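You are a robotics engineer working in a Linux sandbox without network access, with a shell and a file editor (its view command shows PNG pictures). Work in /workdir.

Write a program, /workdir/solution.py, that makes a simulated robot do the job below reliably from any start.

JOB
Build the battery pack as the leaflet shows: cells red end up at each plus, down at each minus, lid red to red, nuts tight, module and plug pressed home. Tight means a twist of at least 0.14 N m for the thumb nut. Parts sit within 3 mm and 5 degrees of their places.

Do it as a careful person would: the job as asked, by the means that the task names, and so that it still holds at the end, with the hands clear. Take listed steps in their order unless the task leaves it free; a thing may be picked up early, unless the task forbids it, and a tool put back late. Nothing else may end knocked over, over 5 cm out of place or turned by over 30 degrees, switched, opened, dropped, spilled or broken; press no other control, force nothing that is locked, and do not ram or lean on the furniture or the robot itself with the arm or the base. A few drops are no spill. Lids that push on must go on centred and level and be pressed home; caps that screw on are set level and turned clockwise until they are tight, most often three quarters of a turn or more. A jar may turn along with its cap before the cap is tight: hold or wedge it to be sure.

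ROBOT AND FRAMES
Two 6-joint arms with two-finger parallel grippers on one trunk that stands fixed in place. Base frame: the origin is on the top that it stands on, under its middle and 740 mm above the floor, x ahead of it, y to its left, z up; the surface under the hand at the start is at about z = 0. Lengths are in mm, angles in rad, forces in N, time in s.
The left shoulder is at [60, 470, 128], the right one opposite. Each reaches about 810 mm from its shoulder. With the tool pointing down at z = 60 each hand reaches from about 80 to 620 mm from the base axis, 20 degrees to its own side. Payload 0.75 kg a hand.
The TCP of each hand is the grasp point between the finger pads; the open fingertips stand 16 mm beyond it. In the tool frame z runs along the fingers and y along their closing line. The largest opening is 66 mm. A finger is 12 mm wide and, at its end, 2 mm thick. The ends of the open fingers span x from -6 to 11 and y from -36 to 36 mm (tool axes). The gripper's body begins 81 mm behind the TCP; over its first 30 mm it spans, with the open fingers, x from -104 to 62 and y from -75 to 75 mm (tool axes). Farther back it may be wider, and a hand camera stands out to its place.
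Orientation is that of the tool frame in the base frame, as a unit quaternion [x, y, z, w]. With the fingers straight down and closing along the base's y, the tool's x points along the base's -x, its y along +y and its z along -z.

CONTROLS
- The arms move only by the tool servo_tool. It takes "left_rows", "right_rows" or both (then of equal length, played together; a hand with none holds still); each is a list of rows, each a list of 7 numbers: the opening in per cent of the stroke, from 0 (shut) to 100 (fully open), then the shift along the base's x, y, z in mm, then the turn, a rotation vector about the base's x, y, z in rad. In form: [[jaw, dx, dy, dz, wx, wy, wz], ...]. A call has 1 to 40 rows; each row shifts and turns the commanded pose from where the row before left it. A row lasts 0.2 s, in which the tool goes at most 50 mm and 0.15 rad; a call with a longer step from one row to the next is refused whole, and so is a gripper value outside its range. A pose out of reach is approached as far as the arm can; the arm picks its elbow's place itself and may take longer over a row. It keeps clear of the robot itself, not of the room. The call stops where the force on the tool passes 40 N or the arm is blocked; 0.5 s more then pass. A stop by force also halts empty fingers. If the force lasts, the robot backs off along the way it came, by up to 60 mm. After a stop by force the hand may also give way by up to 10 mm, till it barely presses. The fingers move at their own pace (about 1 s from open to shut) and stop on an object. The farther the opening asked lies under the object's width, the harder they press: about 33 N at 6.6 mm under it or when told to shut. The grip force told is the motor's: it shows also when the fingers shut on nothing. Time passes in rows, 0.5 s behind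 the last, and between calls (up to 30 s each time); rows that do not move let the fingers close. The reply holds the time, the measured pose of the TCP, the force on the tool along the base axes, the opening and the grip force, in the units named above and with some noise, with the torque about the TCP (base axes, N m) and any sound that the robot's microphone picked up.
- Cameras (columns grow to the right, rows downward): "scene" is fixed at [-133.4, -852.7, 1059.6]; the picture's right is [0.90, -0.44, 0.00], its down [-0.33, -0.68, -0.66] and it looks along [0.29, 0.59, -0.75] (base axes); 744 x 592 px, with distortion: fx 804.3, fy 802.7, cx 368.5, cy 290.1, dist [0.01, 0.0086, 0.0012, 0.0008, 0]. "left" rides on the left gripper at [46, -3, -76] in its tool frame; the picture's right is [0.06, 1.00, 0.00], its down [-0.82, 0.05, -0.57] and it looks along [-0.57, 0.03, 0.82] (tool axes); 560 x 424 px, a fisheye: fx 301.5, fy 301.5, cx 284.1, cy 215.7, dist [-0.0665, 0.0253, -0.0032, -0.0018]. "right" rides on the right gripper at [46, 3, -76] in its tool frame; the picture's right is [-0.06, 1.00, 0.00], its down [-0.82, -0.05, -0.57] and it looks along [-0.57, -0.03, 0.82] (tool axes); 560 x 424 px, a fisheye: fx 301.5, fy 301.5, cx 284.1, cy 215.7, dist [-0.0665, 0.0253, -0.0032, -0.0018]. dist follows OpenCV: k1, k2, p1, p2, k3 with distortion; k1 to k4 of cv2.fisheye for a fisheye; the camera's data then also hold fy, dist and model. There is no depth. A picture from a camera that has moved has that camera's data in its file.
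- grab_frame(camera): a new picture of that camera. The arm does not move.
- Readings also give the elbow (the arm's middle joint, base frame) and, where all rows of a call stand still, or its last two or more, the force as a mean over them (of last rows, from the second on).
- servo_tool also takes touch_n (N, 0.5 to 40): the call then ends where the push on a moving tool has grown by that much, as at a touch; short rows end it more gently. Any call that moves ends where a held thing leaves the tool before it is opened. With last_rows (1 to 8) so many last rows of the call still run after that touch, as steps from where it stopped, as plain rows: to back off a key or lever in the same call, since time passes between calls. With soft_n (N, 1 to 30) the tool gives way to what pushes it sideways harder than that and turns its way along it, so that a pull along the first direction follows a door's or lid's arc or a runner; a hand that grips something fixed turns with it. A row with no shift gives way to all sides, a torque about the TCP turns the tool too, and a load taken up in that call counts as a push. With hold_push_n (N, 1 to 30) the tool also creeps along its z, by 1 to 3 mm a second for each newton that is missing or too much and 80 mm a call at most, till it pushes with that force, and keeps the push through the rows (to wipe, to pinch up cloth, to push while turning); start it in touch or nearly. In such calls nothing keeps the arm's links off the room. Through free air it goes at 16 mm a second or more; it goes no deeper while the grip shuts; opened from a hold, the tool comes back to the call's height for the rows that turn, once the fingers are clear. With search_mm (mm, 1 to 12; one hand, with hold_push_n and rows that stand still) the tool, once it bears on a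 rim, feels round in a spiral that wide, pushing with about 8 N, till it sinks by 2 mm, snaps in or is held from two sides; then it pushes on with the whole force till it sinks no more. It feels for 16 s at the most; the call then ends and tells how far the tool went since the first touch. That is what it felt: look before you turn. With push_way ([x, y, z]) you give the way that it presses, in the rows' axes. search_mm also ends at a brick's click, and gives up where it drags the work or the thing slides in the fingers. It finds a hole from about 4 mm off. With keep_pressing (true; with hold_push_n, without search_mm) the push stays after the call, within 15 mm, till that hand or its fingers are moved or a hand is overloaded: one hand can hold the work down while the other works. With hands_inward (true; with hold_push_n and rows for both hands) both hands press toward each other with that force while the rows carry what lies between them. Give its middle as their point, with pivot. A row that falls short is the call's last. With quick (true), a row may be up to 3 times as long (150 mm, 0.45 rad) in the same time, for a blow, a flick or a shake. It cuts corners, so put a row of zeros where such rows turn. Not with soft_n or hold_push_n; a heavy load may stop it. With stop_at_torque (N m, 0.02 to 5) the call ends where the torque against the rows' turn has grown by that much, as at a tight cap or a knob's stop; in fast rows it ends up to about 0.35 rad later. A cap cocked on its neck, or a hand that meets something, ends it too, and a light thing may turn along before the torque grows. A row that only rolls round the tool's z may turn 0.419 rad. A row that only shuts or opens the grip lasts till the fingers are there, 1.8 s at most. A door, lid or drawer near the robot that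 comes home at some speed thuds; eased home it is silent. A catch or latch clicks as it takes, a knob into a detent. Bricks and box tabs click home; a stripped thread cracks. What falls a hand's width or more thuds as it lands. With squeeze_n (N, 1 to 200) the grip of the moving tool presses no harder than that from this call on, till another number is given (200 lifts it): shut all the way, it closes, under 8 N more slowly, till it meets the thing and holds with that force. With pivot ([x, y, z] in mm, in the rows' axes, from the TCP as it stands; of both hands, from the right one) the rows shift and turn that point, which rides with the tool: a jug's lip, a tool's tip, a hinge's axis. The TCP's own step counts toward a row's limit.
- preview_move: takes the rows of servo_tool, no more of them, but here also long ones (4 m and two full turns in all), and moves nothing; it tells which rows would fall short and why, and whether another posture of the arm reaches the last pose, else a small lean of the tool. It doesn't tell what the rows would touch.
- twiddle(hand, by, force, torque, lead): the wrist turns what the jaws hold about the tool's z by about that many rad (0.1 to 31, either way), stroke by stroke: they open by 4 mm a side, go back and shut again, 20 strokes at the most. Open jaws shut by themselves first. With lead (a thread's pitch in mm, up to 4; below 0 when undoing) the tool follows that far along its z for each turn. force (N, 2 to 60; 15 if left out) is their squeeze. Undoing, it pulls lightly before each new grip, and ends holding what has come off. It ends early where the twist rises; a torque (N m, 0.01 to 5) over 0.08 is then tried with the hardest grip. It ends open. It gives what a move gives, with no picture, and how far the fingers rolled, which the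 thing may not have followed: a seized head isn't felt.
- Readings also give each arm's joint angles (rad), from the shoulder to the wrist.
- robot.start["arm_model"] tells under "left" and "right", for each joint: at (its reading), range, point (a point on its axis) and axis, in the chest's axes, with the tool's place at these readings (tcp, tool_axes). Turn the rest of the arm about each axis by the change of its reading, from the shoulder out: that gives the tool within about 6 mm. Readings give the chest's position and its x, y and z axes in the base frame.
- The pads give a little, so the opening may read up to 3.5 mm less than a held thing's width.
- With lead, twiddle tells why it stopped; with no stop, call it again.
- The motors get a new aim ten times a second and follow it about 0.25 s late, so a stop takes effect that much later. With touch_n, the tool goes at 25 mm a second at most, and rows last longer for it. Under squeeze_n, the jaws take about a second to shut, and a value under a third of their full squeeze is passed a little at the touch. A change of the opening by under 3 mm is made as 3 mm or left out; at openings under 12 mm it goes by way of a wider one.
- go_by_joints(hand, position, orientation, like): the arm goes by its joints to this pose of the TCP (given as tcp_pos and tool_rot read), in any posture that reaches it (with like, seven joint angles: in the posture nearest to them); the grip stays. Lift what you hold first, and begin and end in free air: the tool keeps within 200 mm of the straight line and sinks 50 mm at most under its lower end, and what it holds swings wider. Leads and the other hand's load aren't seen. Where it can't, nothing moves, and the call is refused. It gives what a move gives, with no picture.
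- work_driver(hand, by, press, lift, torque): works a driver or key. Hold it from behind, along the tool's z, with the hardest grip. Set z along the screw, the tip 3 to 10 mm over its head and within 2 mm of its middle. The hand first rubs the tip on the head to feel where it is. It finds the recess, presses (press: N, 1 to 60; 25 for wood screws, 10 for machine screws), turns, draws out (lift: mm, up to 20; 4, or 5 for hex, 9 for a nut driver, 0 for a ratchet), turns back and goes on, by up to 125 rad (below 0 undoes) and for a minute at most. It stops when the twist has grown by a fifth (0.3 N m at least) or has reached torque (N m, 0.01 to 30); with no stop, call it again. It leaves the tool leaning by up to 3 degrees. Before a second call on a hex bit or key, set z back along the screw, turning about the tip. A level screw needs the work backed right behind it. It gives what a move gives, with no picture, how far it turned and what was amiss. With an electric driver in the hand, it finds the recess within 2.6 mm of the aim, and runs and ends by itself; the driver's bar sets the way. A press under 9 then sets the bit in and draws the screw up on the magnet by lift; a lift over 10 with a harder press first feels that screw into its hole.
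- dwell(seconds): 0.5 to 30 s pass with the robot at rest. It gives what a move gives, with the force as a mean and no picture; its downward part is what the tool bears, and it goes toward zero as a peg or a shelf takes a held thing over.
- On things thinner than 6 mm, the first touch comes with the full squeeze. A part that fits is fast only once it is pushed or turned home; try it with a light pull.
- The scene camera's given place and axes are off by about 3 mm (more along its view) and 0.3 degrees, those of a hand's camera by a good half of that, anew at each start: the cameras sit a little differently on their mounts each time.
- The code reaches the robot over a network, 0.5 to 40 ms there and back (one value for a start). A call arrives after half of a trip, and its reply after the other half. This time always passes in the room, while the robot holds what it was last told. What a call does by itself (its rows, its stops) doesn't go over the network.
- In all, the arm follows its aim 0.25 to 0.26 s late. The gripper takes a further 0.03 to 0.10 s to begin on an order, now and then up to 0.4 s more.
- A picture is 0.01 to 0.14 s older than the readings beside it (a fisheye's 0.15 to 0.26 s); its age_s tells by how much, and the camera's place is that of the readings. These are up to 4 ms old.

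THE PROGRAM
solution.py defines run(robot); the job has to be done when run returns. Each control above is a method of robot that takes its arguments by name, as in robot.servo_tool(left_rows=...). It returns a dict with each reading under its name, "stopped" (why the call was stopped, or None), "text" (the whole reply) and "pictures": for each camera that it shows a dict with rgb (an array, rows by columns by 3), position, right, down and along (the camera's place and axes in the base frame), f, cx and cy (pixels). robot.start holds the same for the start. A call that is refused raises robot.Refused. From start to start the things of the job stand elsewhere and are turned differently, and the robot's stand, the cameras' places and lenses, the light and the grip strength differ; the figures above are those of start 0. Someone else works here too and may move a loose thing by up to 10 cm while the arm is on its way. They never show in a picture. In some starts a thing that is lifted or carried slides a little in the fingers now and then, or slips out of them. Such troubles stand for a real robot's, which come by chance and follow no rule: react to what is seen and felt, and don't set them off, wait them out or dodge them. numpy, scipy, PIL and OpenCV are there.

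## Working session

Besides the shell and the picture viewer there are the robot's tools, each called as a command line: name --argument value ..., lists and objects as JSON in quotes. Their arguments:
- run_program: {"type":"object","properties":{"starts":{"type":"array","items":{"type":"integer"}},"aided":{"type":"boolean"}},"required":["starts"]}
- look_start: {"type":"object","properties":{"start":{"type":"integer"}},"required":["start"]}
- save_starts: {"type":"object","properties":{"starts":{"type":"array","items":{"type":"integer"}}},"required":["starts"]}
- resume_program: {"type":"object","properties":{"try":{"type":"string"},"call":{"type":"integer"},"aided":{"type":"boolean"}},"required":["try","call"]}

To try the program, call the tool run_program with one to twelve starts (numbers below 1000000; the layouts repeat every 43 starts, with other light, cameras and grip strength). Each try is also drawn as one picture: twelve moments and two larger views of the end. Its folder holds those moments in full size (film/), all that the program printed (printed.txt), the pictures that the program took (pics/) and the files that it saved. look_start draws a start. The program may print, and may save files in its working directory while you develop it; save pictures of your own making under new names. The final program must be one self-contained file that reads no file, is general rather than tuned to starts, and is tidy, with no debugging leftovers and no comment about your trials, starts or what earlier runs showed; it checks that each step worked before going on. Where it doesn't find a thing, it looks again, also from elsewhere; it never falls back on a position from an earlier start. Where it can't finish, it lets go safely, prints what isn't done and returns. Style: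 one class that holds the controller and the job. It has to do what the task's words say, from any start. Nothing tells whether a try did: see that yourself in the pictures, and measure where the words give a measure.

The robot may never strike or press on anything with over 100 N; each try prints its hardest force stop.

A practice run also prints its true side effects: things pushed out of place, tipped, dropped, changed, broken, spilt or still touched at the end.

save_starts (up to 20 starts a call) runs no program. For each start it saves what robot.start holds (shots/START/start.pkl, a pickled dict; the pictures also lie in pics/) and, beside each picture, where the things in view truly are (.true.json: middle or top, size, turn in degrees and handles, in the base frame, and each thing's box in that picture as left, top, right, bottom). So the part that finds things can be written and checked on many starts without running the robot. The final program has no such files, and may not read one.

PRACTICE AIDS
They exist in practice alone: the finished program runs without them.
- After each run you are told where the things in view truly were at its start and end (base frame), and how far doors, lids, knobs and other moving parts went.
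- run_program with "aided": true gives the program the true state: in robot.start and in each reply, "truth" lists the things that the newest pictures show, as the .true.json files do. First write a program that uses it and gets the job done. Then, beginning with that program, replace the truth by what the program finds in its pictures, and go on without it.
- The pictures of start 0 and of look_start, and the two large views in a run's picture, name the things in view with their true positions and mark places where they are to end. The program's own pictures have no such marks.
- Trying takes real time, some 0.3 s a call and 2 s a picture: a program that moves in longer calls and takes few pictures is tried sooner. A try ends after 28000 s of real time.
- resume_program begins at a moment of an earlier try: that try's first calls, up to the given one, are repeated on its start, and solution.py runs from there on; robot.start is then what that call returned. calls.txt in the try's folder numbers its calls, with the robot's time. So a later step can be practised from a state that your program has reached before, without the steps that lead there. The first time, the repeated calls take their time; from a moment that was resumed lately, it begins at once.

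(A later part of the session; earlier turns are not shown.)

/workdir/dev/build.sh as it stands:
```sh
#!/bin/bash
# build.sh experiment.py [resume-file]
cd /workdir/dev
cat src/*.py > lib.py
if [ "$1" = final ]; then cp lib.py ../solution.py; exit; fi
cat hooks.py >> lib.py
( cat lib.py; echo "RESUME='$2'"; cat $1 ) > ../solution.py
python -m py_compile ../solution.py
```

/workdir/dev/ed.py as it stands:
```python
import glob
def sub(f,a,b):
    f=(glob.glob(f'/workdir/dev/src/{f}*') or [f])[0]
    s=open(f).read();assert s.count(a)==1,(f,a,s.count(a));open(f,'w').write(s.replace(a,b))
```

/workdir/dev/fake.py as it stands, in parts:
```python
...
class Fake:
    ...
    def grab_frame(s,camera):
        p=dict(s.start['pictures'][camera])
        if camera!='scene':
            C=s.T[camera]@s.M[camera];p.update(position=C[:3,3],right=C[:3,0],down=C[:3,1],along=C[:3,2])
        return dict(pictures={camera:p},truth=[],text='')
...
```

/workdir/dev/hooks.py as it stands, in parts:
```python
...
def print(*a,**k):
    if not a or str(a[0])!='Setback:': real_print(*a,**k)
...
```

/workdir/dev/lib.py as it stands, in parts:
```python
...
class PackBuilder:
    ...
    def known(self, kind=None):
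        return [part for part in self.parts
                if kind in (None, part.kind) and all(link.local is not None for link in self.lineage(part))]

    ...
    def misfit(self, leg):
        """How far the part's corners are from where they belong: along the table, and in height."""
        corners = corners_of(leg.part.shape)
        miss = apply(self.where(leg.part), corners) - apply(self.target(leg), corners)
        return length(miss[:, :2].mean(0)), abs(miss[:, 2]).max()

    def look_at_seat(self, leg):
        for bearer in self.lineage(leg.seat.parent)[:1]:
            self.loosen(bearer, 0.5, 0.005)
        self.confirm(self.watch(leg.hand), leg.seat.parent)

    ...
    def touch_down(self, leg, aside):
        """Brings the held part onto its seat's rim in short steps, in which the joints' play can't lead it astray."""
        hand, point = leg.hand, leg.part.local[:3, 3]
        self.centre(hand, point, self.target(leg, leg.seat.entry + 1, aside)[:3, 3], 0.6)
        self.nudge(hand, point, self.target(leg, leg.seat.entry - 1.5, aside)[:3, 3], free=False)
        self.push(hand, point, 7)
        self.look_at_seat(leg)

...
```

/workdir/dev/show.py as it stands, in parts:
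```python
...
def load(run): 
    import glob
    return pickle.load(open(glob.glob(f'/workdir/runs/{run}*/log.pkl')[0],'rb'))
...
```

```bash
cd /workdir/runs; sed -n '640,665p' 066_start212/calls.txt | tr '\n' ';'; python - <<'E'
import cv2,numpy as np,json
from scipy.spatial.transform import Rotation as R
T=[]
for f in ('690_left','692_left','704_left','717_left'):
    T.append(cv2.imread(f'066_start212/pics/{f}.png'));j=json.load(open(f'066_start212/pics/{f}.json'));print(f,np.round(j['position']),np.round(j['along'],2))
cv2.imwrite('../dev/m2.png',np.vstack([np.hstack(T[:2]),np.hstack(T[2:])]))
E
cat ../dev/src/60_plan.py
```

```text
640 1274.3 s servo_tool;641 1275.6 s servo_tool;642 1276.9 s servo_tool;643 1278.2 s servo_tool;644 1279.6 s servo_tool;645 1280.9 s servo_tool;646 1282.4 s servo_tool;647 1282.4 s grab_frame;648 1284.2 s servo_tool;649 1285.8 s servo_tool;650 1287.3 s servo_tool;651 1288.8 s servo_tool;652 1290.3 s servo_tool;653 1291.0 s servo_tool;654 1292.2 s servo_tool;655 1294.7 s servo_tool;656 1295.4 s go_by_joints;657 1296.1 s go_by_joints;658 1297.5 s servo_tool;659 1302.2 s servo_tool;660 1302.2 s grab_frame;661 1303.3 s go_by_joints;662 1304.0 s go_by_joints;663 1311.2 s servo_tool;690_left [179.  38. 239.] [-0.39 -0.06 -0.92]
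692_left [180.  36. 215.] [-0.42 -0.05 -0.91]
704_left [184.  36. 202.] [-0.43 -0.05 -0.9 ]
717_left [ 88.  20. 370.] [ 0.49 -0.22 -0.85]

    # ------------------------------------------------------------ keeping clear

    def arm_balls(self, hand, joints):
        """Balls that fill an arm's two long links, in the base frame."""
        frames = [self.foot(hand) @ frame for frame in chain(joints + hand.error[:6])]
        centres = np.concatenate([np.linspace(frames[a][:3, 3], frames[b][:3, 3], 7)[1:] for a, b in ((1, 2), (2, 4))])
        return np.c_[centres, np.repeat([55, 42], 6)][3:]

    def clearance(self, hand, centres, radii, ignore=()):
        """For each set of balls, its least gap to the parts, the fixtures and the other arm (not to the table)."""
        least = np.full(len(centres), 60.0)
        ghosts = [thing for part in self.parts if part not in ignore for thing in part.ghost]
        for shape, where in self.scene(ignore) + ghosts:
            local = apply(inverse(where), centres)
            near = length(local - local.clip(shape.low, shape.high)) - radii < least[:, None]
            gap = np.full(near.shape, np.inf)
            gap[near] = gaps(shape, local[near])
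            least = np.minimum(least, (gap - radii).min(1))
        if hand:
            other = self.hands[hand is self.hands[0]]
            for ball in [*self.arm_balls(other, other.joints), np.r_[apply(self.where(other), (0, 0, -90)), 125]]:
                least = np.minimum(least, (length(centres - ball[:3]) - radii).min(1) - ball[3])
        return least

    @staticmethod
    def barred(hand, postures):
        """Which of these postures lie near one at which the robot has held the arm back."""
        return (length(postures[:, None] - hand.barred) < 0.3).any(1)

    def carried_balls(self, hand):
        balls = hand_balls(hand.opening)
        if hand.held:
            load = part_balls(hand.held.shape)
            balls = np.r_[balls, np.c_[apply(hand.held.local, load[:, :3]), load[:, 3]]]
        return balls

    def room(self, hand, tools):
        """The gap that hand and load have at each of these poses; none at all if the pose is out of reach."""
        joints, balls = self.joints_for(hand, tools), self.carried_balls(hand)
        gap = self.clearance(None, np.array([apply(tool, balls[:, :3]) for tool in tools]), balls[:, 3], [hand.held])
        return np.where(((joints > JOINT_LOW) & (joints < JOINT_HIGH)).all(1), gap, -np.inf)

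    def passable(self, hand, path, gain=0.1):
        """Whether the arm keeps its distance along a path: from what it has at the ends, it must gain so much a mm."""
        points = np.array([hand.joints, *path])
        if ((points[1:-1] < JOINT_LOW) | (points[1:-1] > JOINT_HIGH)).any():
            return False
        points = np.concatenate([np.linspace(a, b, 3 + int(length(b - a) / 0.05)) for a, b in zip(points, points[1:])])
        balls, tools = self.carried_balls(hand), np.array([self.tool_at(hand, joints) for joints in points])
        links = np.array([self.arm_balls(hand, joints) for joints in points])
        centres = np.concatenate([[apply(tool, balls[:, :3]) for tool in tools], links[..., :3]], 1)
        radii = np.r_[balls[:, 3], links[0, :, 3]]
        gap = np.minimum(self.clearance(hand, centres, radii, [hand.held]), (centres[..., 2] - radii).min(1))
        done = np.r_[0, np.cumsum(length(np.diff(centres[:, :len(balls)], axis=0)).max(1))]
        needed = np.minimum(np.minimum(gap[0] + gain * done, gap[-1] + gain * (done[-1] - done)) - 2, 22)
        return (gap >= needed).all()

    def lifted(self, hand, joints, height, draw_in=0.0):
        """The posture with the same turn of the tool in which hand and load are at least so high, within reach."""
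        tool, balls = self.tool_at(hand, joints), self.carried_balls(hand)
        tool = raised(tool, max(0.0, height - (apply(tool, balls[:, :3])[:, 2] - balls[:, 3]).min()))
        wrist = apply(tool, -HAND * Z) - hand.shoulder
        out = length(wrist[:2])
        tool[:2, 3] -= wrist[:2] * (1 - min(max(out - draw_in, 230), np.sqrt(585 ** 2 - wrist[2] ** 2)) / out)
        return self.joints_for(hand, tool).clip(JOINT_LOW, JOINT_HIGH)

    def route(self, hand, goal):
        """A clear path to a posture; a long one leads high over the table, where something may have been moved to."""
        start = hand.joints
        if length(self.tool_at(hand, goal)[:2, 3] - self.where(hand)[:2, 3]) < 60 and self.passable(hand, [goal]):
            return [goal]
        for gain in (0.1, 0.04):
            for height, draw_in in ((120, 0), (150, 0), (130, 60), (190, 30), (190, 120)):
                path = [self.lifted(hand, start, height, draw_in), self.lifted(hand, goal, height, draw_in), goal]
                if self.passable(hand, path, gain):
                    return path
        for _ in range(60):
            ends = [self.lifted(hand, joints, *self.random.uniform((90, 0), (220, 150))) for joints in (start, goal)]
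            middle = (ends[0] + ends[1]) / 2 + self.random.normal(0, [0.4, 0.3, 0.3, 0.3, 0.3, 0.8])
            path = [ends[0], self.lifted(hand, middle.clip(JOINT_LOW, JOINT_HIGH), 130), ends[1], goal]
            if self.passable(hand, path, 0.03):
                return path
        raise NoWay(f"no clear way for the {hand.name} arm")

    def park(self, hand):
        if length(hand.joints - PARKED) > 0.1:
            self.drive(hand, self.route(hand, PARKED))

    def travel(self, hand, tool):
        self.park(self.hands[hand is self.hands[0]])
        self.drive(hand, self.route(hand, self.joints_for(hand, tool)))

    # ------------------------------------------------------------ choosing grasps

    def grasp_costs(self, part, places, grasps):
        """For each hand, grasp and place of a part, how awkward it is to hold it there, and the best of its equals."""
        equals, high = EQUALS[part.kind], JOINT_HIGH - FIRST_TURN * (part.kind == "nut") * LAST_JOINT
        tools = np.array(places)[None, :, None] @ equals @ np.array([grasp.tool for grasp in grasps])[:, None, None]
        level = (abs(tools[..., 2, 1]) < 0.13) & (tools[..., 2, 2] < -0.45)
        costs = np.full((2, *level.shape), np.inf)
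        for hand, cost in zip(self.hands, costs):
            if not level.any():
                break
            joints = np.stack([self.joints_for(hand, raised(tools[level], height)) for height in (0, 35)])
            room = np.minimum(joints - JOINT_LOW, high - joints).min(0)
            strain = (0.3 * (1 - room / 0.25).clip(0) ** 2).sum(1) + 0.02 * abs(joints[0, :, 5])
            stretch = (1 - (joints[1, :, 2] - JOINT_LOW[2]) / 0.25).clip(0)
            strain += 3 * self.barred(hand, joints[0]) + 2.5 * stretch ** 2
            cost[level] = np.where(room.min(1) > 0, strain + 0.3 * (1 + tools[level][:, 2, 2]), np.inf)
            for grasp, some, tool in zip(grasps, cost, tools):
                within = np.isfinite(some)
                some[within] += grasp.cost + self.cramp(hand, part, tool[within], hand_balls(grasp.opening))
        return costs.min(-1), costs.argmin(-1)

    def cramp(self, hand, part, tools, balls):
        """The cost of the lack of room at these poses; the gripper's body needs more of it than the fingers do."""
        centres, body = balls[:, :3] @ tools[:, :3, :3].transpose(0, 2, 1) + tools[:, None, :3, 3], balls[:, 2] < -90
        gap, above = np.zeros((2, len(tools))), (centres[..., 2] - balls[:, 3] - 6 * body).min(1) > 0.5
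        gap[:, above] = [self.clearance(None, centres[above][:, own], balls[own, 3], [part]) for own in (~body, body)]
        foot = (gaps(ARM_FOOT, centres[:, body] - hand.shoulder * (X + Y)) - balls[body, 3] - 6).min(1)
        least = np.minimum(gap[0], gap[1] - 6)
        cost = np.where(least > 0.5, 1 / least.clip(0.5), 10 - least) + 14 * (1 - foot / 39).clip(0) ** 2
        return np.where(gap.min(0) > 0.5, cost, np.inf)

    def resting_seats(self, part):
        """Free places on the table where a part can wait for another grasp or the other hand."""
        count = 1 if part.kind == "nut" and not part.dropped else 12
        places = np.array([pose((x, y, 0)) @ spin(Z, 2 * np.pi * (i + self.random.random()) / count) @ rest
                           for x in range(100, 420, 25) for y in range(-300, 301, 25) for i in range(count)
                           for rest in rests_of(part)])
        balls = part_balls(part.shape)
        centres = balls[:, :3] @ places[:, :3, :3].transpose(0, 2, 1) + places[:, None, :3, 3]
        gap = self.clearance(None, centres, balls[:, 3], [part])
        order = np.argsort(-np.minimum(gap, 30) + abs(places[:, 1, 3]) / 25 + 10 * self.random.random(len(gap)))
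        return [make_seat(None, places[i], 0, 30) for i in order[:200] if gap[i] > 12]

    def plan(self, part, goal, relays=True):
        """The first leg of the easiest way to a seat: hand, grasp, the part's equals at both ends, where it ends."""
        grasps, equals, seats, held = GRASPS[part.kind], EQUALS[part.kind], [goal], part.parent in self.hands
        if held:
            grasps = [*grasps, Record(**{**vars(part.parent.leg.grasp), "tool": inverse(part.local)})]
        for relayed in (False, True)[:1 + relays]:
            seats += self.resting_seats(part) if relayed else []
            places = [self.where(part), *[self.where(seat.parent) @ seat.local for seat in seats]]
            costs, best = self.grasp_costs(part, places, grasps)
            costs[..., 1] += [grasp.unsteady for grasp in grasps]
            costs[..., 0] += [[max(0, part.tried.count((hand, grasp)) - 1) for grasp in grasps] for hand in self.hands]
            if held:
                costs[..., 0] = np.inf
                costs[self.hands.index(part.parent), -1, 0] = 0
            remaining = np.r_[0, np.full(len(seats) - 1, np.inf)]
            for _ in range(3):
                onward = (costs[..., 1:] + remaining).min(-1, keepdims=True)
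                remaining[1:] = (costs[..., 2:] + onward).min((0, 1)) + 1.5
            total = costs[..., :1] + costs[..., 1:] + remaining
            if total.min() < 2.5:
                break
        hand, grasp, seat = np.unravel_index(total.argmin(), total.shape)
        first, last = equals[best[hand, grasp, [0, seat + 1]]]
        return Record(part=part, hand=self.hands[hand], grasp=grasps[grasp], first=first, last=last, seat=seats[seat],
                      cost=total.min())
```

View /workdir/dev/m2.png

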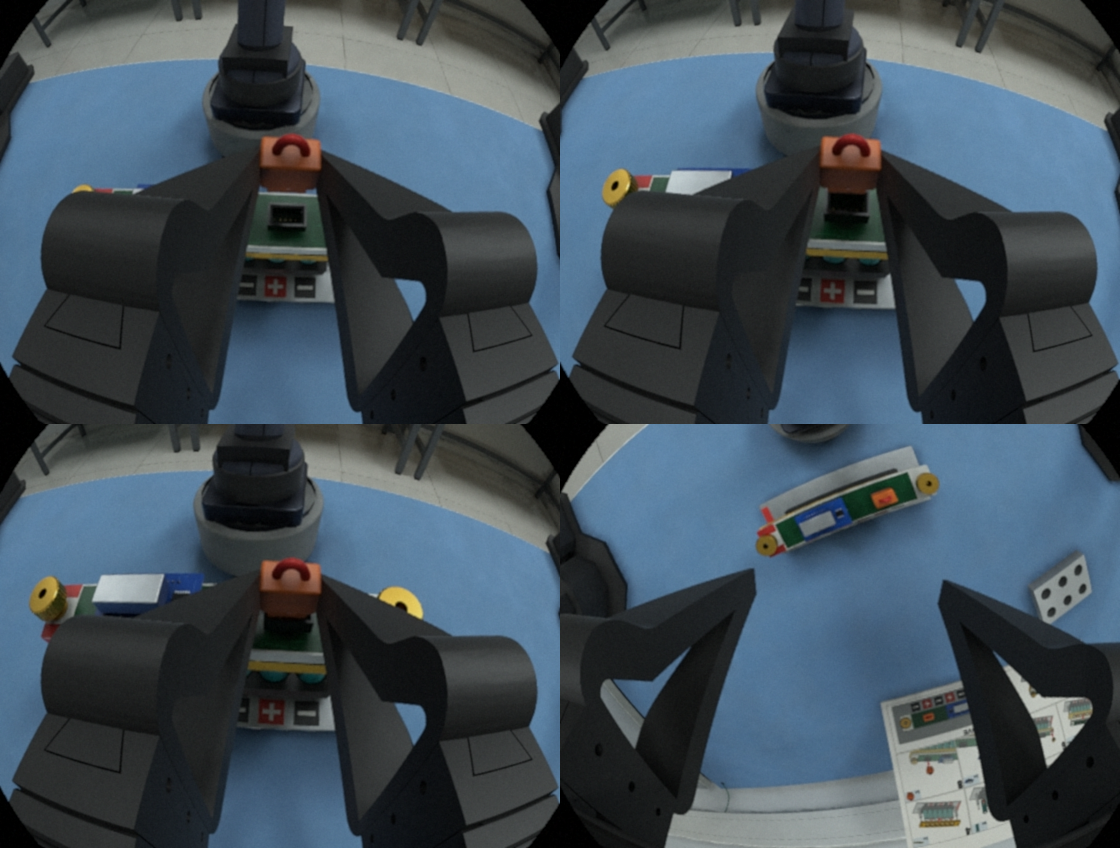

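```bash
cd /workdir/dev; cat > pol.py <<'E'
import cv2,numpy as np,glob,json,os,sys
T=[]
for run in sorted(glob.glob(f'../runs/{sys.argv[1]}_*')):
    fs=sorted((f for f in glob.glob(run+'/pics/*.png') if 'scene' not in f),key=lambda f:int(os.path.basename(f).split('_')[0]))
    best=None
    for f in fs[30:]:
        im=cv2.imread(f);c=im[:,170:390].reshape(-1,3).astype(int);b,g,r=c.T;z=json.load(open(f[:-4]+'.json'))['position'][2]
        yellow=((r>1.8*b)&(g>1.6*b)&(r>80)).sum();teal=((g>2*r)&(b>1.7*r)&(g>50)&(b<1.25*g)).sum()
        if yellow>4500 and z<200 and best: break
        if teal>900 and 175<z<235: best=f
    im=cv2.imread(best)[0:340,130:430].copy();cv2.putText(im,run[-3:]+' '+os.path.basename(best)[:-4],(3,14),0,.5,(0,255,255),1);T.append(im)
T+=[0*T[0]]*(-len(T)%6)
cv2.imwrite('m1.png',np.vstack([np.hstack(T[i:i+6]) for i in range(0,len(T),6)]))
E
python pol.py 066; cat > ../solution.py <<'E'
def run(robot):
    print(robot.start["text"])
    print([t for t in robot.start.get("truth", []) if "plug" in t["name"] or "lid" in t["name"]])
    r = robot.grab_frame(camera="left")
    print([t for t in r.get("truth", []) if "plug" in t["name"] or "lid" in t["name"]])
E
```

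```text
(no output)
```

View /workdir/dev/m1.png

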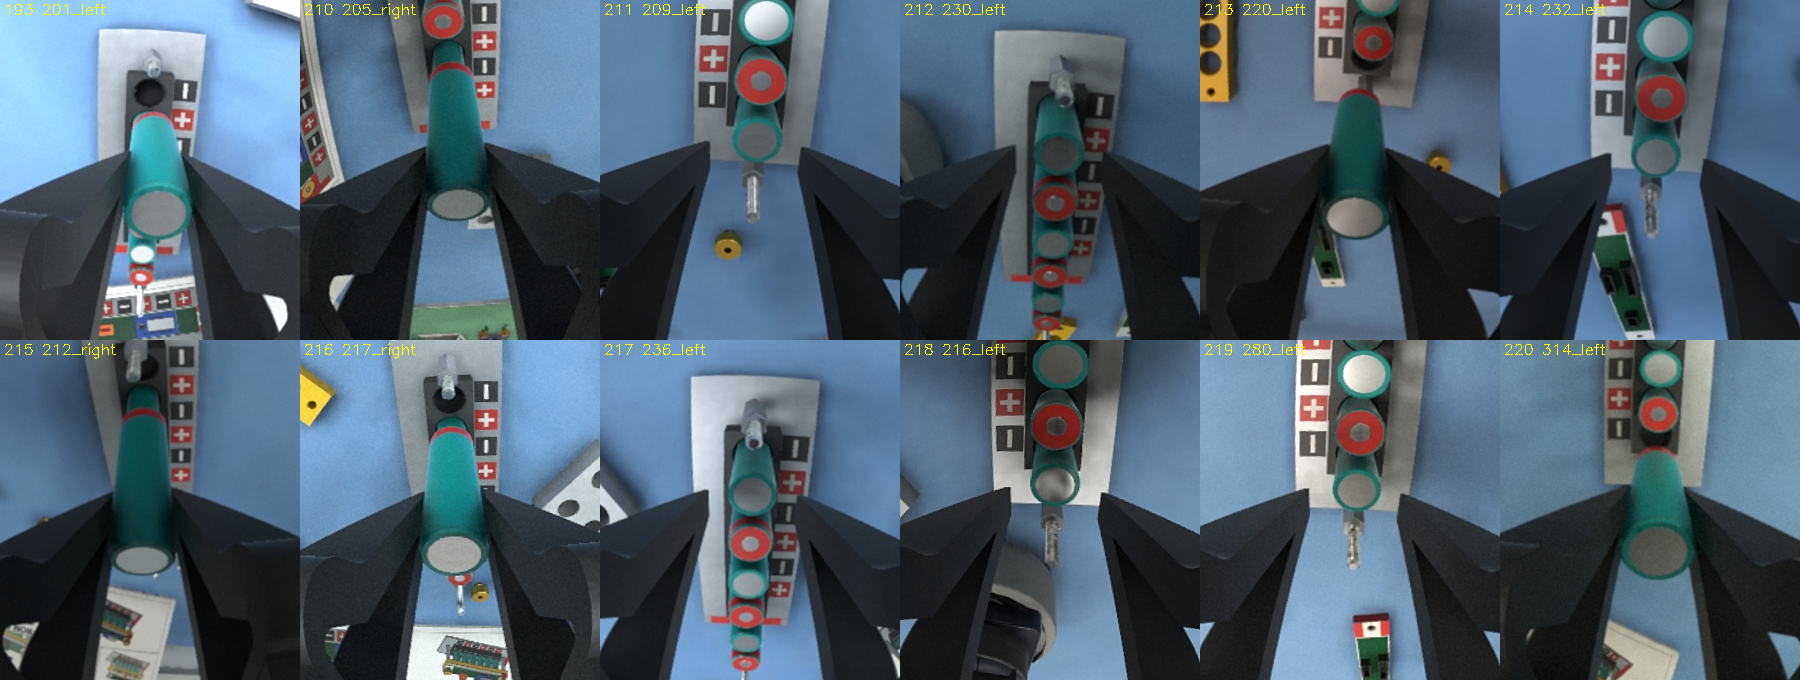

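resume_program --try "066_start212" --call 653 --aided true

```text
start 212: the program ran to its end; ended at 1291 s after 1 calls; force stops 1, the hardest at 40 N; side effects: contact lid is still touched; link plug is still touched; picture: runs/067_start212/film.png
truly, at the start (base frame, mm): cell cradle middle [124.0, -5.0, 45.0], turned 95.0 degrees; teal cell middle [351.0, 301.0, 38.0], turned -70.0 degrees; teal cell middle [300.0, 323.0, 38.0], turned -20.0 degrees; teal cell middle [327.0, 251.0, 38.0], turned 30.0 degrees; teal cell middle [313.0, 287.0, 38.0], turned 80.0 degrees; teal cell middle [338.0, 336.0, 38.0], turned 130.0 degrees; teal cell middle [364.0, 265.0, 38.0], turned -180.0 degrees; yellow cell spacer middle [137.0, -244.0, 6.0], turned -103.0 degrees; contact lid middle [230.0, -94.0, 10.0], turned -87.0 degrees; thumb nut middle [367.0, 25.0, 8.0], turned 60.0 degrees; thumb nut middle [414.0, -104.0, 8.0], turned 136.0 degrees; blue protection module middle [373.0, 406.0, 9.0], turned -71.0 degrees; orange link plug middle [503.0, -118.0, 6.0], turned 152.0 degrees; cell stand middle [332.0, 294.0, 10.0], turned -70.0 degrees; battery pack leaflet middle [561.0, 156.0, 133.0], turned -90.0 degrees
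truly, at the end (base frame, mm): cell cradle middle [126.0, -5.0, 45.0], turned 94.0 degrees; teal cell middle [124.0, 28.0, 42.0], turned 138.0 degrees; teal cell middle [123.0, 50.0, 42.0], turned -81.0 degrees; teal cell middle [130.0, -60.0, 42.0], turned 59.0 degrees; teal cell middle [126.0, 6.0, 42.0], turned 63.0 degrees; teal cell middle [127.0, -16.0, 42.0], turned -21.0 degrees; teal cell middle [128.0, -38.0, 42.0], turned 119.0 degrees; yellow cell spacer middle [127.0, -4.0, 69.0], turned -87.0 degrees; contact lid middle [126.0, -4.0, 84.0], turned 94.0 degrees; thumb nut middle [121.0, 74.0, 93.0], turned -44.0 degrees; thumb nut middle [131.0, -84.0, 93.0], turned 98.0 degrees; blue protection module middle [128.0, -26.0, 95.0], turned 94.0 degrees; orange link plug middle [124.0, 31.0, 102.0], turned -85.0 degrees; cell stand middle [332.0, 294.0, 10.0], turned -70.0 degrees; battery pack leaflet middle [561.0, 156.0, 133.0], turned -90.0 degrees
clock: 1291.0
left_tcp_pos: [140.1, 32.1, 117.0]
left_tool_rot: [-0.019, 0.867, -0.051, -0.494]
left_force: [1.1, 0.0, 1.2]
left_torque: [0.04, -0.08, 0.02]
left_grip_width: 17.9
left_finger_force: 33.0
left_joint angles: [1.028, 0.583, 0.0, 1.428, 0.916, 1.672, 0.901]
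left_elbow: [170.9, 285.9, 345.9]
right_tcp_pos: [309.7, -467.2, 238.1]
right_tool_rot: [-0.004, 1.0, 0.003, 0.007]
right_force: [0.2, 0.4, 0.0]
right_torque: [0.02, -0.01, 0.01]
right_grip_width: 30.8
right_finger_force: 0.1
right_joint angles: [0.007, -0.37, 0.0, 1.913, 0.005, 1.587, -0.003]
right_elbow: [6.9, -470.1, 428.9]
left joints allow a turn about the tool's z of: [3.84, -2.094]
chest position: [-0.1, -0.0, 128.1]
chest axes: [[1.0, 0.0, 0.0], [0.0, 1.0, 0.0], [0.0, 0.0, 1.0]]
heard: snap
stops so far: 1, the hardest at 40 N
stopped in row 2 (left hand): the force on the tool passed its limit at 40 N (the readings are from after the stop); the commanded pose is now the measured one
[{'name': 'contact lid', 'centre': [126.0, -4.0, 84.0], 'size': [174.0, 30.0, 19.0], 'yaw': 94.0, 'tilt': 0, 'foot_top_z': [75.0, 94.0]}, {'name': 'orange link plug', 'centre': [124.0, 31.0, 102.0], 'size': [19.0, 12.0, 32.0], 'yaw': -85.0, 'tilt': 1, 'foot_top_z': [85.0, 118.0]}]
[{'name': 'contact lid', 'centre': [126.0, -4.0, 84.0], 'size': [174.0, 30.0, 19.0], 'yaw': 94.0, 'tilt': 0, 'foot_top_z': [75.0, 94.0]}, {'name': 'orange link plug', 'centre': [124.0, 31.0, 102.0], 'size': [19.0, 12.0, 32.0], 'yaw': -85.0, 'tilt': 1, 'foot_top_z': [85.0, 118.0]}]
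```

```bash
cd /workdir/dev; cat > p2.py <<'E'
from ed import sub
sub('55','''self.snaps += any(''','''self.snapped |= any(''')
sub('50','''self.snaps, self.setbacks, self.clock = 0, 0, 0.0''','''self.snapped, self.setbacks, self.clock = False, 0, 0.0''')
sub('70','''        hand, point, snaps = leg.hand, leg.part.local[:3, 3], self.snaps
        self.touch_down(leg, aside)
        if self.snaps == snaps and self''','''        hand, point, self.snapped = leg.hand, leg.part.local[:3, 3], False
        self.touch_down(leg, aside)
        if not self.snapped and self''')
sub('70','''            if self.snaps == snaps and hand.force[2]''','''            if not self.snapped and hand.force[2]''')
sub('70','''        if self.snaps == snaps:
            self.look_at_seat(leg)
        return self.snaps > snaps or''','''        if not self.snapped:
            self.look_at_seat(leg)
        return self.snapped or''')
sub('70','''        return leg.seat.parent in self.known() and max(self.misfit(leg)) < 3
''','''        fast = self.snapped or leg.part.kind not in ("module", "plug")
        return fast and leg.seat.parent in self.known() and max(self.misfit(leg)) < 3
''')
E
python p2.py; sed -i 's/s\.snaps/s.snapped/' hooks.py; ./build.sh final; grep -n "snap" ../solution.py | grep -v snapshot
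cat > pol.py <<'E'
import cv2,numpy as np,glob,json,os,sys
T=[]
for run in sorted(glob.glob(f'../runs/{sys.argv[1]}_*')):
    fs=sorted((f for f in glob.glob(run+'/pics/*.png') if 'scene' not in f),key=lambda f:int(os.path.basename(f).split('_')[0]))
    C=[];on=False
    for f in fs[30:110]:
        im=cv2.imread(f);b,g,r=np.moveaxis(im.astype(int),-1,0)
        yellow=((r>1.8*b)&(g>1.6*b)&(r>80)&(g>0.7*r)).astype(np.uint8);teal=(g>2*r)&(b>1.7*r)&(g>50)&(b<1.25*g);red=((r>1.8*g)&(r>1.8*b)&(r>80)).astype(np.uint8)
        near=cv2.morphologyEx(yellow,cv2.MORPH_CLOSE,np.ones((45,45),np.uint8))
        n,_,st,ce=cv2.connectedComponentsWithStats(cv2.morphologyEx(red,cv2.MORPH_CLOSE,np.ones((5,5),np.uint8)))
        ok=[i for i in range(1,n) if st[i,4]>70 and near[int(ce[i,1]),int(ce[i,0])]]
        if (teal&(near>0)).sum()>100 and ok: C.append((min(len(ok),3),min(st[ok,4]),f,np.argwhere(near).mean(0)))
    _,_,best,c=max(C,key=lambda c:c[:2]);im=cv2.resize(cv2.imread(best),(448,339));cv2.putText(im,run[-3:]+' '+os.path.basename(best)[:-4],(3,14),0,.5,(0,255,255),1);T.append(im)
T+=[0*T[0]]*(-len(T)%4)
cv2.imwrite('m1.png',np.vstack([np.hstack(T[i:i+4]) for i in range(0,len(T),4)]))
E
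python pol.py 066
```

```text
941:        self.snapped, self.setbacks, self.clock = False, 0, 0.0
1147:        self.snapped |= any(line.startswith("heard") and "snap" in line for line in reply["text"].splitlines())
1803:        """Sets the held part into its socket's mouth and pushes ever harder till it snaps; tells if it is home."""
1804:        hand, point, self.snapped = leg.hand, leg.part.local[:3, 3], False
1806:        if not self.snapped and self.misfit(leg)[0] > 1.4:
1810:            if not self.snapped and hand.force[2] < 28 and length((self.where(leg.part) - start)[:2, 3]) < 3.6:
1814:        if not self.snapped:
1816:        return self.snapped or self.misfit(leg)[1] < 1.5
1968:        fast = self.snapped or leg.part.kind not in ("module", "plug")
```

View /workdir/dev/m1.png

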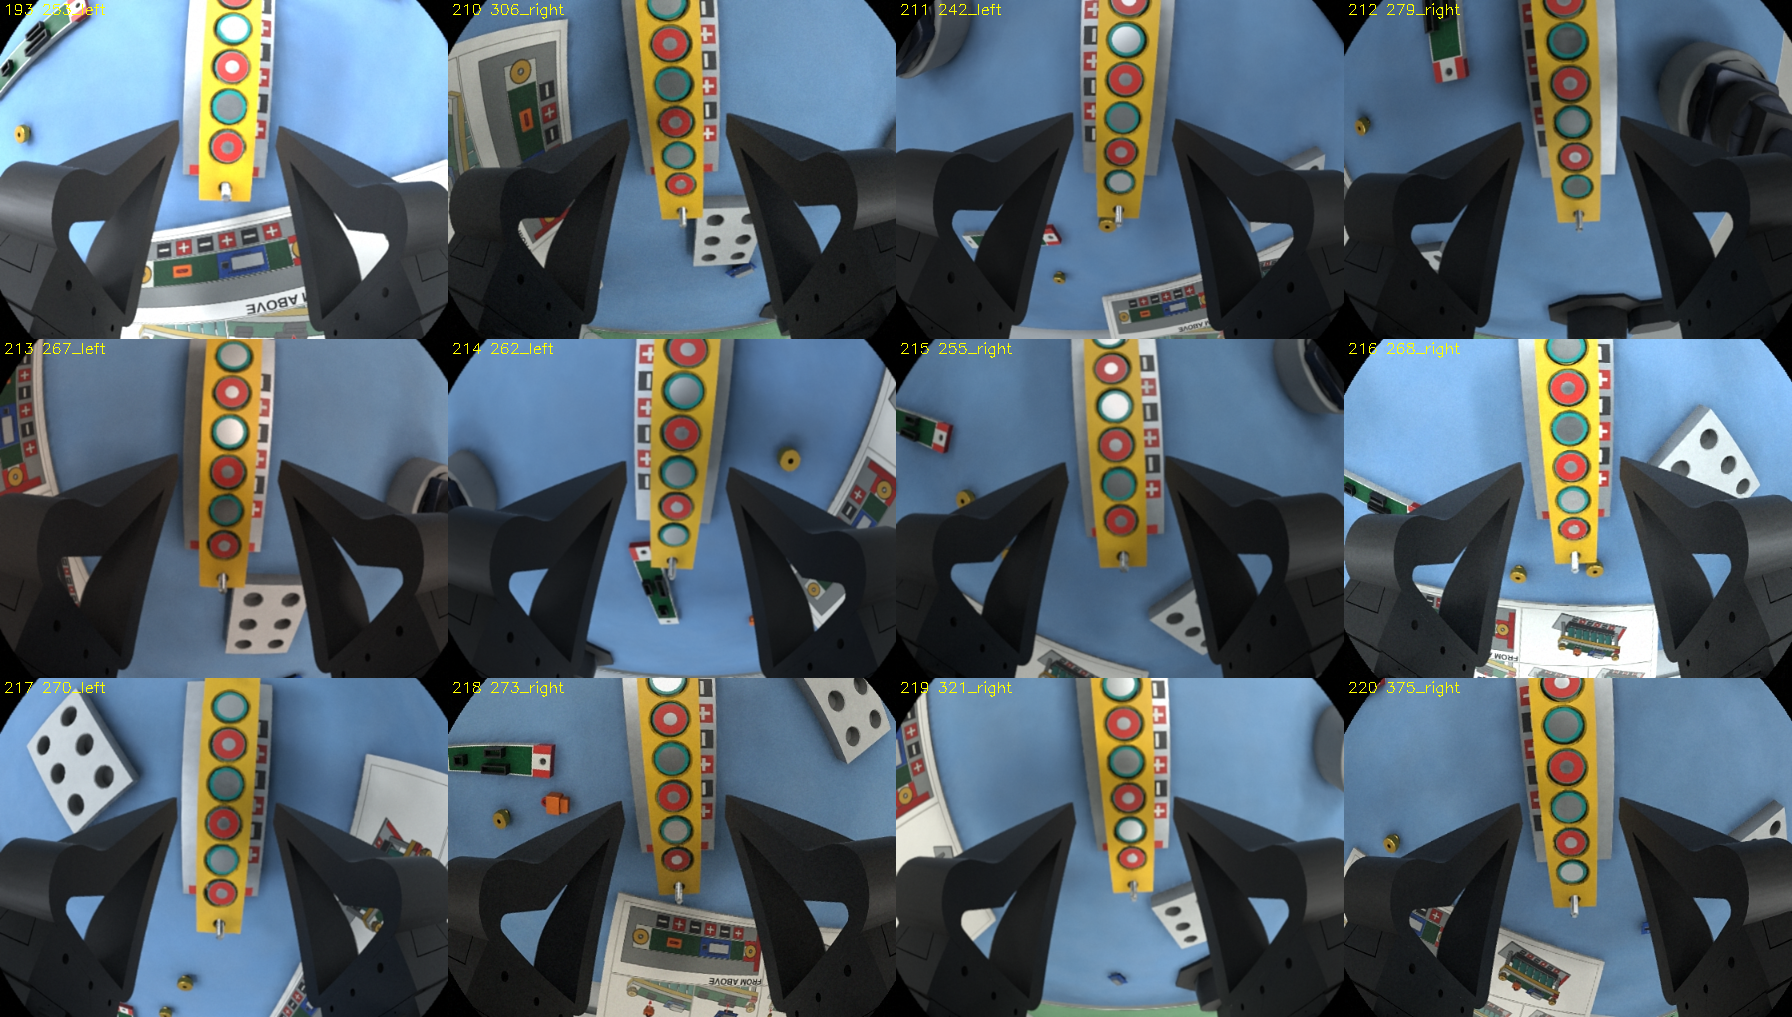

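```bash
cd /workdir/dev; cat src/10_geometry.py src/20_parts.py
```

```text
"""Builds the battery pack with two soft arms and their hand cameras.

The parts are found by colour and then followed by their edges. One Kalman filter holds the places of all parts and
the errors of both arms, so every picture also calibrates the arm that took it. Lengths are in mm, angles in rad.
"""
from contextlib import suppress
from functools import reduce
from types import SimpleNamespace

import cv2
import numpy as np
from scipy.linalg import block_diag
from scipy.spatial.transform import Rotation

X, Y, Z = np.eye(3)


class Record(SimpleNamespace):
    """Named fields; two records are the same only if they are one."""
    __eq__, __ne__, __hash__ = object.__eq__, object.__ne__, object.__hash__


# ---------------------------------------------------------------- poses and lenses

def turn(vector):
    return cv2.Rodrigues(np.asarray(vector, float))[0]


def pose(position=(0, 0, 0), axes=np.eye(3)):
    result = np.eye(4)
    result[:3, :3], result[:3, 3] = axes, position
    return result


def spin(axis, angle):
    return pose(axes=turn(axis * angle))


def inverse(t):
    return pose(-t[:3, :3].T @ t[:3, 3], t[:3, :3].T)


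def apply(t, points):
    return np.asarray(points, float) @ t[:3, :3].T + t[:3, 3]


def raised(t, height):
    result = t.copy()
    result[..., 2, 3] += height
    return result


def twist(v):
    return pose(v[:3], turn(v[3:]))


def untwist(t):
    return np.r_[t[:3, 3], Rotation.from_matrix(t[:3, :3]).as_rotvec()]


def adjoint(t):
    """Carries a small shift and turn from a frame into that frame's parent."""
    axes = t[:3, :3]
    return np.block([[axes, np.cross(t[:3, 3], axes.T).T], [np.zeros((3, 3)), axes]])


def length(v):
    return np.linalg.norm(v, axis=-1)


def unit(v):
    return v / np.maximum(length(v), 1e-12)[..., None]


def lens_of(picture):
    """Every lens is taken as a fisheye; for an ordinary one, the series of the tangent gives the coefficients."""
    k = picture.get("dist", [0] * 5)
    if len(k) != 4:
        k = (1 / 3 + k[0], 2 / 15 + k[0] + k[1], 17 / 315, 62 / 2835)
    return Record(f=np.array([picture["f"], picture.get("fy", picture["f"])]),
                  centre=np.array([picture["cx"], picture["cy"]]), k=np.asarray(k, float))


def camera_pose(picture):
    axes = np.column_stack([picture[name] for name in ("right", "down", "along")])
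    return pose(picture["position"], Rotation.from_matrix(axes).as_matrix())


def fisheye_gain(lens, angle):
    s = np.minimum(angle * angle, 1.96)
    return 1 + s * (lens.k[0] + s * (lens.k[1] + s * (lens.k[2] + s * lens.k[3])))


def project(lens, points):
    """Pixels of points given in the camera's frame."""
    radius = np.maximum(np.hypot(points[..., 0], points[..., 1]), 1e-9)
    angle = np.arctan2(radius, points[..., 2])
    return points[..., :2] * (angle * fisheye_gain(lens, angle) / radius)[..., None] * lens.f + lens.centre


def rays(lens, pixels):
    """Unit rays through pixels, in the camera's frame."""
    flat = (np.asarray(pixels, float) - lens.centre) / lens.f
    angle = radius = np.maximum(length(flat), 1e-9)
    for _ in range(5):
        angle = radius / fisheye_gain(lens, angle)
    return np.concatenate([flat * (np.sin(angle) / radius)[..., None], np.cos(angle)[..., None]], -1)


# ---------------------------------------------------------------- the parts

TABLE, STEEL, BLACK, RED, WHITE, YELLOW, GREEN, TEAL, BRASS, ORANGE, BLUE, GREY, DARK, PIT, ANY = range(15)
SOCKETS = (np.arange(6) - 2.5) * 22.15
STUDS = (-79.1, 79.1)
STAND_HOLES = [(x, y) for x in (-38, 0, 38) for y in (-20, 20)]
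PLATE_TOP, BLOCK_TOP, STAND_TOP, POST_TOP, STUD_TOP = 5.1, 23.1, 20, 62.7, 91
CELL_HALF, SPACER_HEIGHT, LID_HEIGHT, HEADER_TOP = 32.5, 12, 10.3, 19
MODULE_X, PLUG_X, CELL_IN_CRADLE, CELL_IN_STAND = -22, 36, 43, 37.7


def box(colour, x, y, z):
    return [0, colour, *[(a + b) / 2 for a, b in (x, y, z)], *[abs(b - a) / 2 for a, b in (x, y, z)]]


def disc(colour, x, y, radius, z):
    return [1, colour, x, y, (z[0] + z[1]) / 2, radius, radius, abs(z[1] - z[0]) / 2]


def span(width, middle=0.0):
    return middle - width / 2, middle + width / 2


def paint(z, layer=1):
    return z + 0.02 * (layer - 1), z + 0.02 * layer


def make_shape(solids, step=1.25):
    """A part made of boxes and upright cylinders, with points along all its edges."""
    def along(half):
        count = max(1, int(2 * half / step))
        return (2 * np.arange(count) + 1) / count - 1

    solids, rows = np.array(solids, float), []
    for i, (is_round, colour, *_, hx, hy, hz) in enumerate(solids):
        levels, heights = (1,) if hz < 0.1 else (1, -1), along(hz) if hz > 1 else ()
        if is_round:
            rows += [(i, 0, np.cos(a), np.sin(a), z, -np.sin(a), np.cos(a), 0)
                     for z in levels for a in np.pi * along(np.pi * hx)]
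            rows += [(i, side, 0, 0, z, 0, 0, 1) for side in (1, -1) for z in heights]
        elif colour != ANY:
            for side in (1, -1):
                rows += [(i, 0, t, side, z, 1, 0, 0) for z in levels for t in along(hx)]
                rows += [(i, 0, side, t, z, 0, 1, 0) for z in levels for t in along(hy)]
                rows += [(i, 0, side, y, t, 0, 0, 1) for y in (1, -1) for t in heights]
    rows, centre, half = np.reshape(rows, (-1, 8)), solids[:, 2:5], solids[:, 5:8]
    low, high = (centre - half).min(0), (centre + half).max(0)
    return Record(round=solids[:, 0] > 0, colour=solids[:, 1].astype(int), centre=centre, half=half, step=step,
                  own=rows[:, 0].astype(int), side=rows[:, 1], at=rows[:, 2:5], tangent=rows[:, 5:8],
                  low=low, high=high, middle=(low + high) / 2, radius=length(high - low) / 2)


def cradle_solids():
    solids = [box(STEEL, span(196), span(72), (0, PLATE_TOP)),
              box(BLACK, span(137.3), span(30.4), (PLATE_TOP, BLOCK_TOP)),
              box(RED, span(9.5, -93.35), span(60.8), paint(PLATE_TOP))]
    for i, x in enumerate(SOCKETS):
        solids += [disc(PIT, x, 0, 10.4, paint(BLOCK_TOP)),
                   box(DARK if i % 2 else RED, span(16.3, x), span(16.2, -25.2), paint(PLATE_TOP)),
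                   box(WHITE, span(11, x), span(2.7, -25.2), paint(PLATE_TOP, 2))]
        if i % 2 == 0:
            solids += [box(WHITE, span(2.7, x), span(11, -25.2), paint(PLATE_TOP, 2))]
    for x in STUDS:
        solids += [disc(STEEL, x, 0, 5.1, (PLATE_TOP, POST_TOP)), disc(STEEL, x, 0, 2.4, (POST_TOP, STUD_TOP))]
    return solids


def lid_solids():
    solids = [box(WHITE, span(174), span(30), (0, LID_HEIGHT)), box(GREEN, span(134.1), span(27.6), paint(LID_HEIGHT))]
    solids += [box(RED, (-87.02, -68.1), (7.4 * side, 15.02 * side), (0, LID_HEIGHT + 0.02)) for side in (1, -1)]
    solids += [box(RED, (-87.04, -86.6), span(30.06), (0, LID_HEIGHT - 0.02))]
    solids += [disc(DARK, x, 0, 3.6, paint(LID_HEIGHT)) for x in STUDS]
    for x, y, long, wide in ((MODULE_X, 8.5, 36.4, 9.4), (MODULE_X, -8.5, 24.5, 9.2), (PLUG_X, 0, 18.2, 11.7)):
        solids += [box(BLACK, span(long, x), span(wide, y), (LID_HEIGHT + 0.02, HEADER_TOP)),
                   box(PIT, span(long - 3, x), span(wide - 3, y), paint(HEADER_TOP))]
    return solids


SHAPES = {kind: make_shape(solids) for kind, solids in dict(
    cradle=cradle_solids(),
    stand=[box(GREY, span(116), span(80), (0, STAND_TOP))]
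    + [disc(DARK, x, y, 9.9, paint(STAND_TOP)) for x, y in STAND_HOLES],
    cell=[disc(TEAL, 0, 0, 9, span(2 * CELL_HALF)), disc(RED, 0, 0, 9.03, (25.2, 30.8)),
          disc(RED, 0, 0, 8, paint(CELL_HALF)), disc(STEEL, 0, 0, 3.4, paint(CELL_HALF, 2)),
          disc(STEEL, 0, 0, 6.9, (-CELL_HALF - 0.25, -CELL_HALF))],
    spacer=[box(YELLOW, span(174), span(30), (0, SPACER_HEIGHT))]
    + [disc(ANY, x, 0, 10.2, paint(SPACER_HEIGHT)) for x in SOCKETS]
    + [disc(ANY, x, 0, 3.6, paint(SPACER_HEIGHT)) for x in STUDS],
    lid=lid_solids(),
    nut=[disc(BRASS, 0, 0, 6.7, (0, 2.1)), disc(BRASS, 0, 0, 4.9, (2.1, 6.9)), disc(BRASS, 0, 0, 10.16, (6.9, 15.4)),
         disc(BRASS, 0, 0, 9.4, (15.4, 16)), disc(ANY, 0, 0, 2.6, paint(16)), disc(ANY, 0, 0, 2.6, paint(0, 0))],
    module=[box(BLUE, span(46), span(26), (8.1, 9.3)), box(STEEL, span(29.4, -5), span(12.5), (9.3, 18.2)),
            box(BLACK, span(7.2, 16.2), span(5.1), (9.3, 10.5)), box(BLACK, span(32.4), span(4.5, 8.5), (0, 8.1)),
            box(BLACK, span(20.5), span(4.5, -8.5), (0, 8.1))],
    plug=[box(ORANGE, span(18.6), span(11.4), (8.1, 22.5)), box(ORANGE, span(14), span(7.1), (0, 8.1)),
          box(ANY, span(12), span(3), (22.5, 32))]).items()}


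def gaps(shape, points):
    """Signed distance from points, given in the part's frame, to the part."""
    nearest = np.full(points.shape[:-1], np.inf)
    for is_round, centre, half in zip(shape.round, shape.centre, shape.half):
        if half[2] > 0.2:
            out = abs(points - centre) - half
            if is_round:
                out[..., 0], out[..., 1] = length(points[..., :2] - centre[:2]) - half[0], -np.inf
            nearest = np.minimum(nearest, length(np.maximum(out, 0)) + np.minimum(out.max(-1), 0))
    return nearest


def gaps_to(scene, points):
    return np.min([gaps(shape, apply(inverse(where), points)) for shape, where in scene], axis=0)


def corners_of(shape):
    """The corners of a part's box, and the points half way between them."""
    return np.stack(np.meshgrid(*np.linspace(shape.low, shape.high, 3).T), -1).reshape(-1, 3)
```

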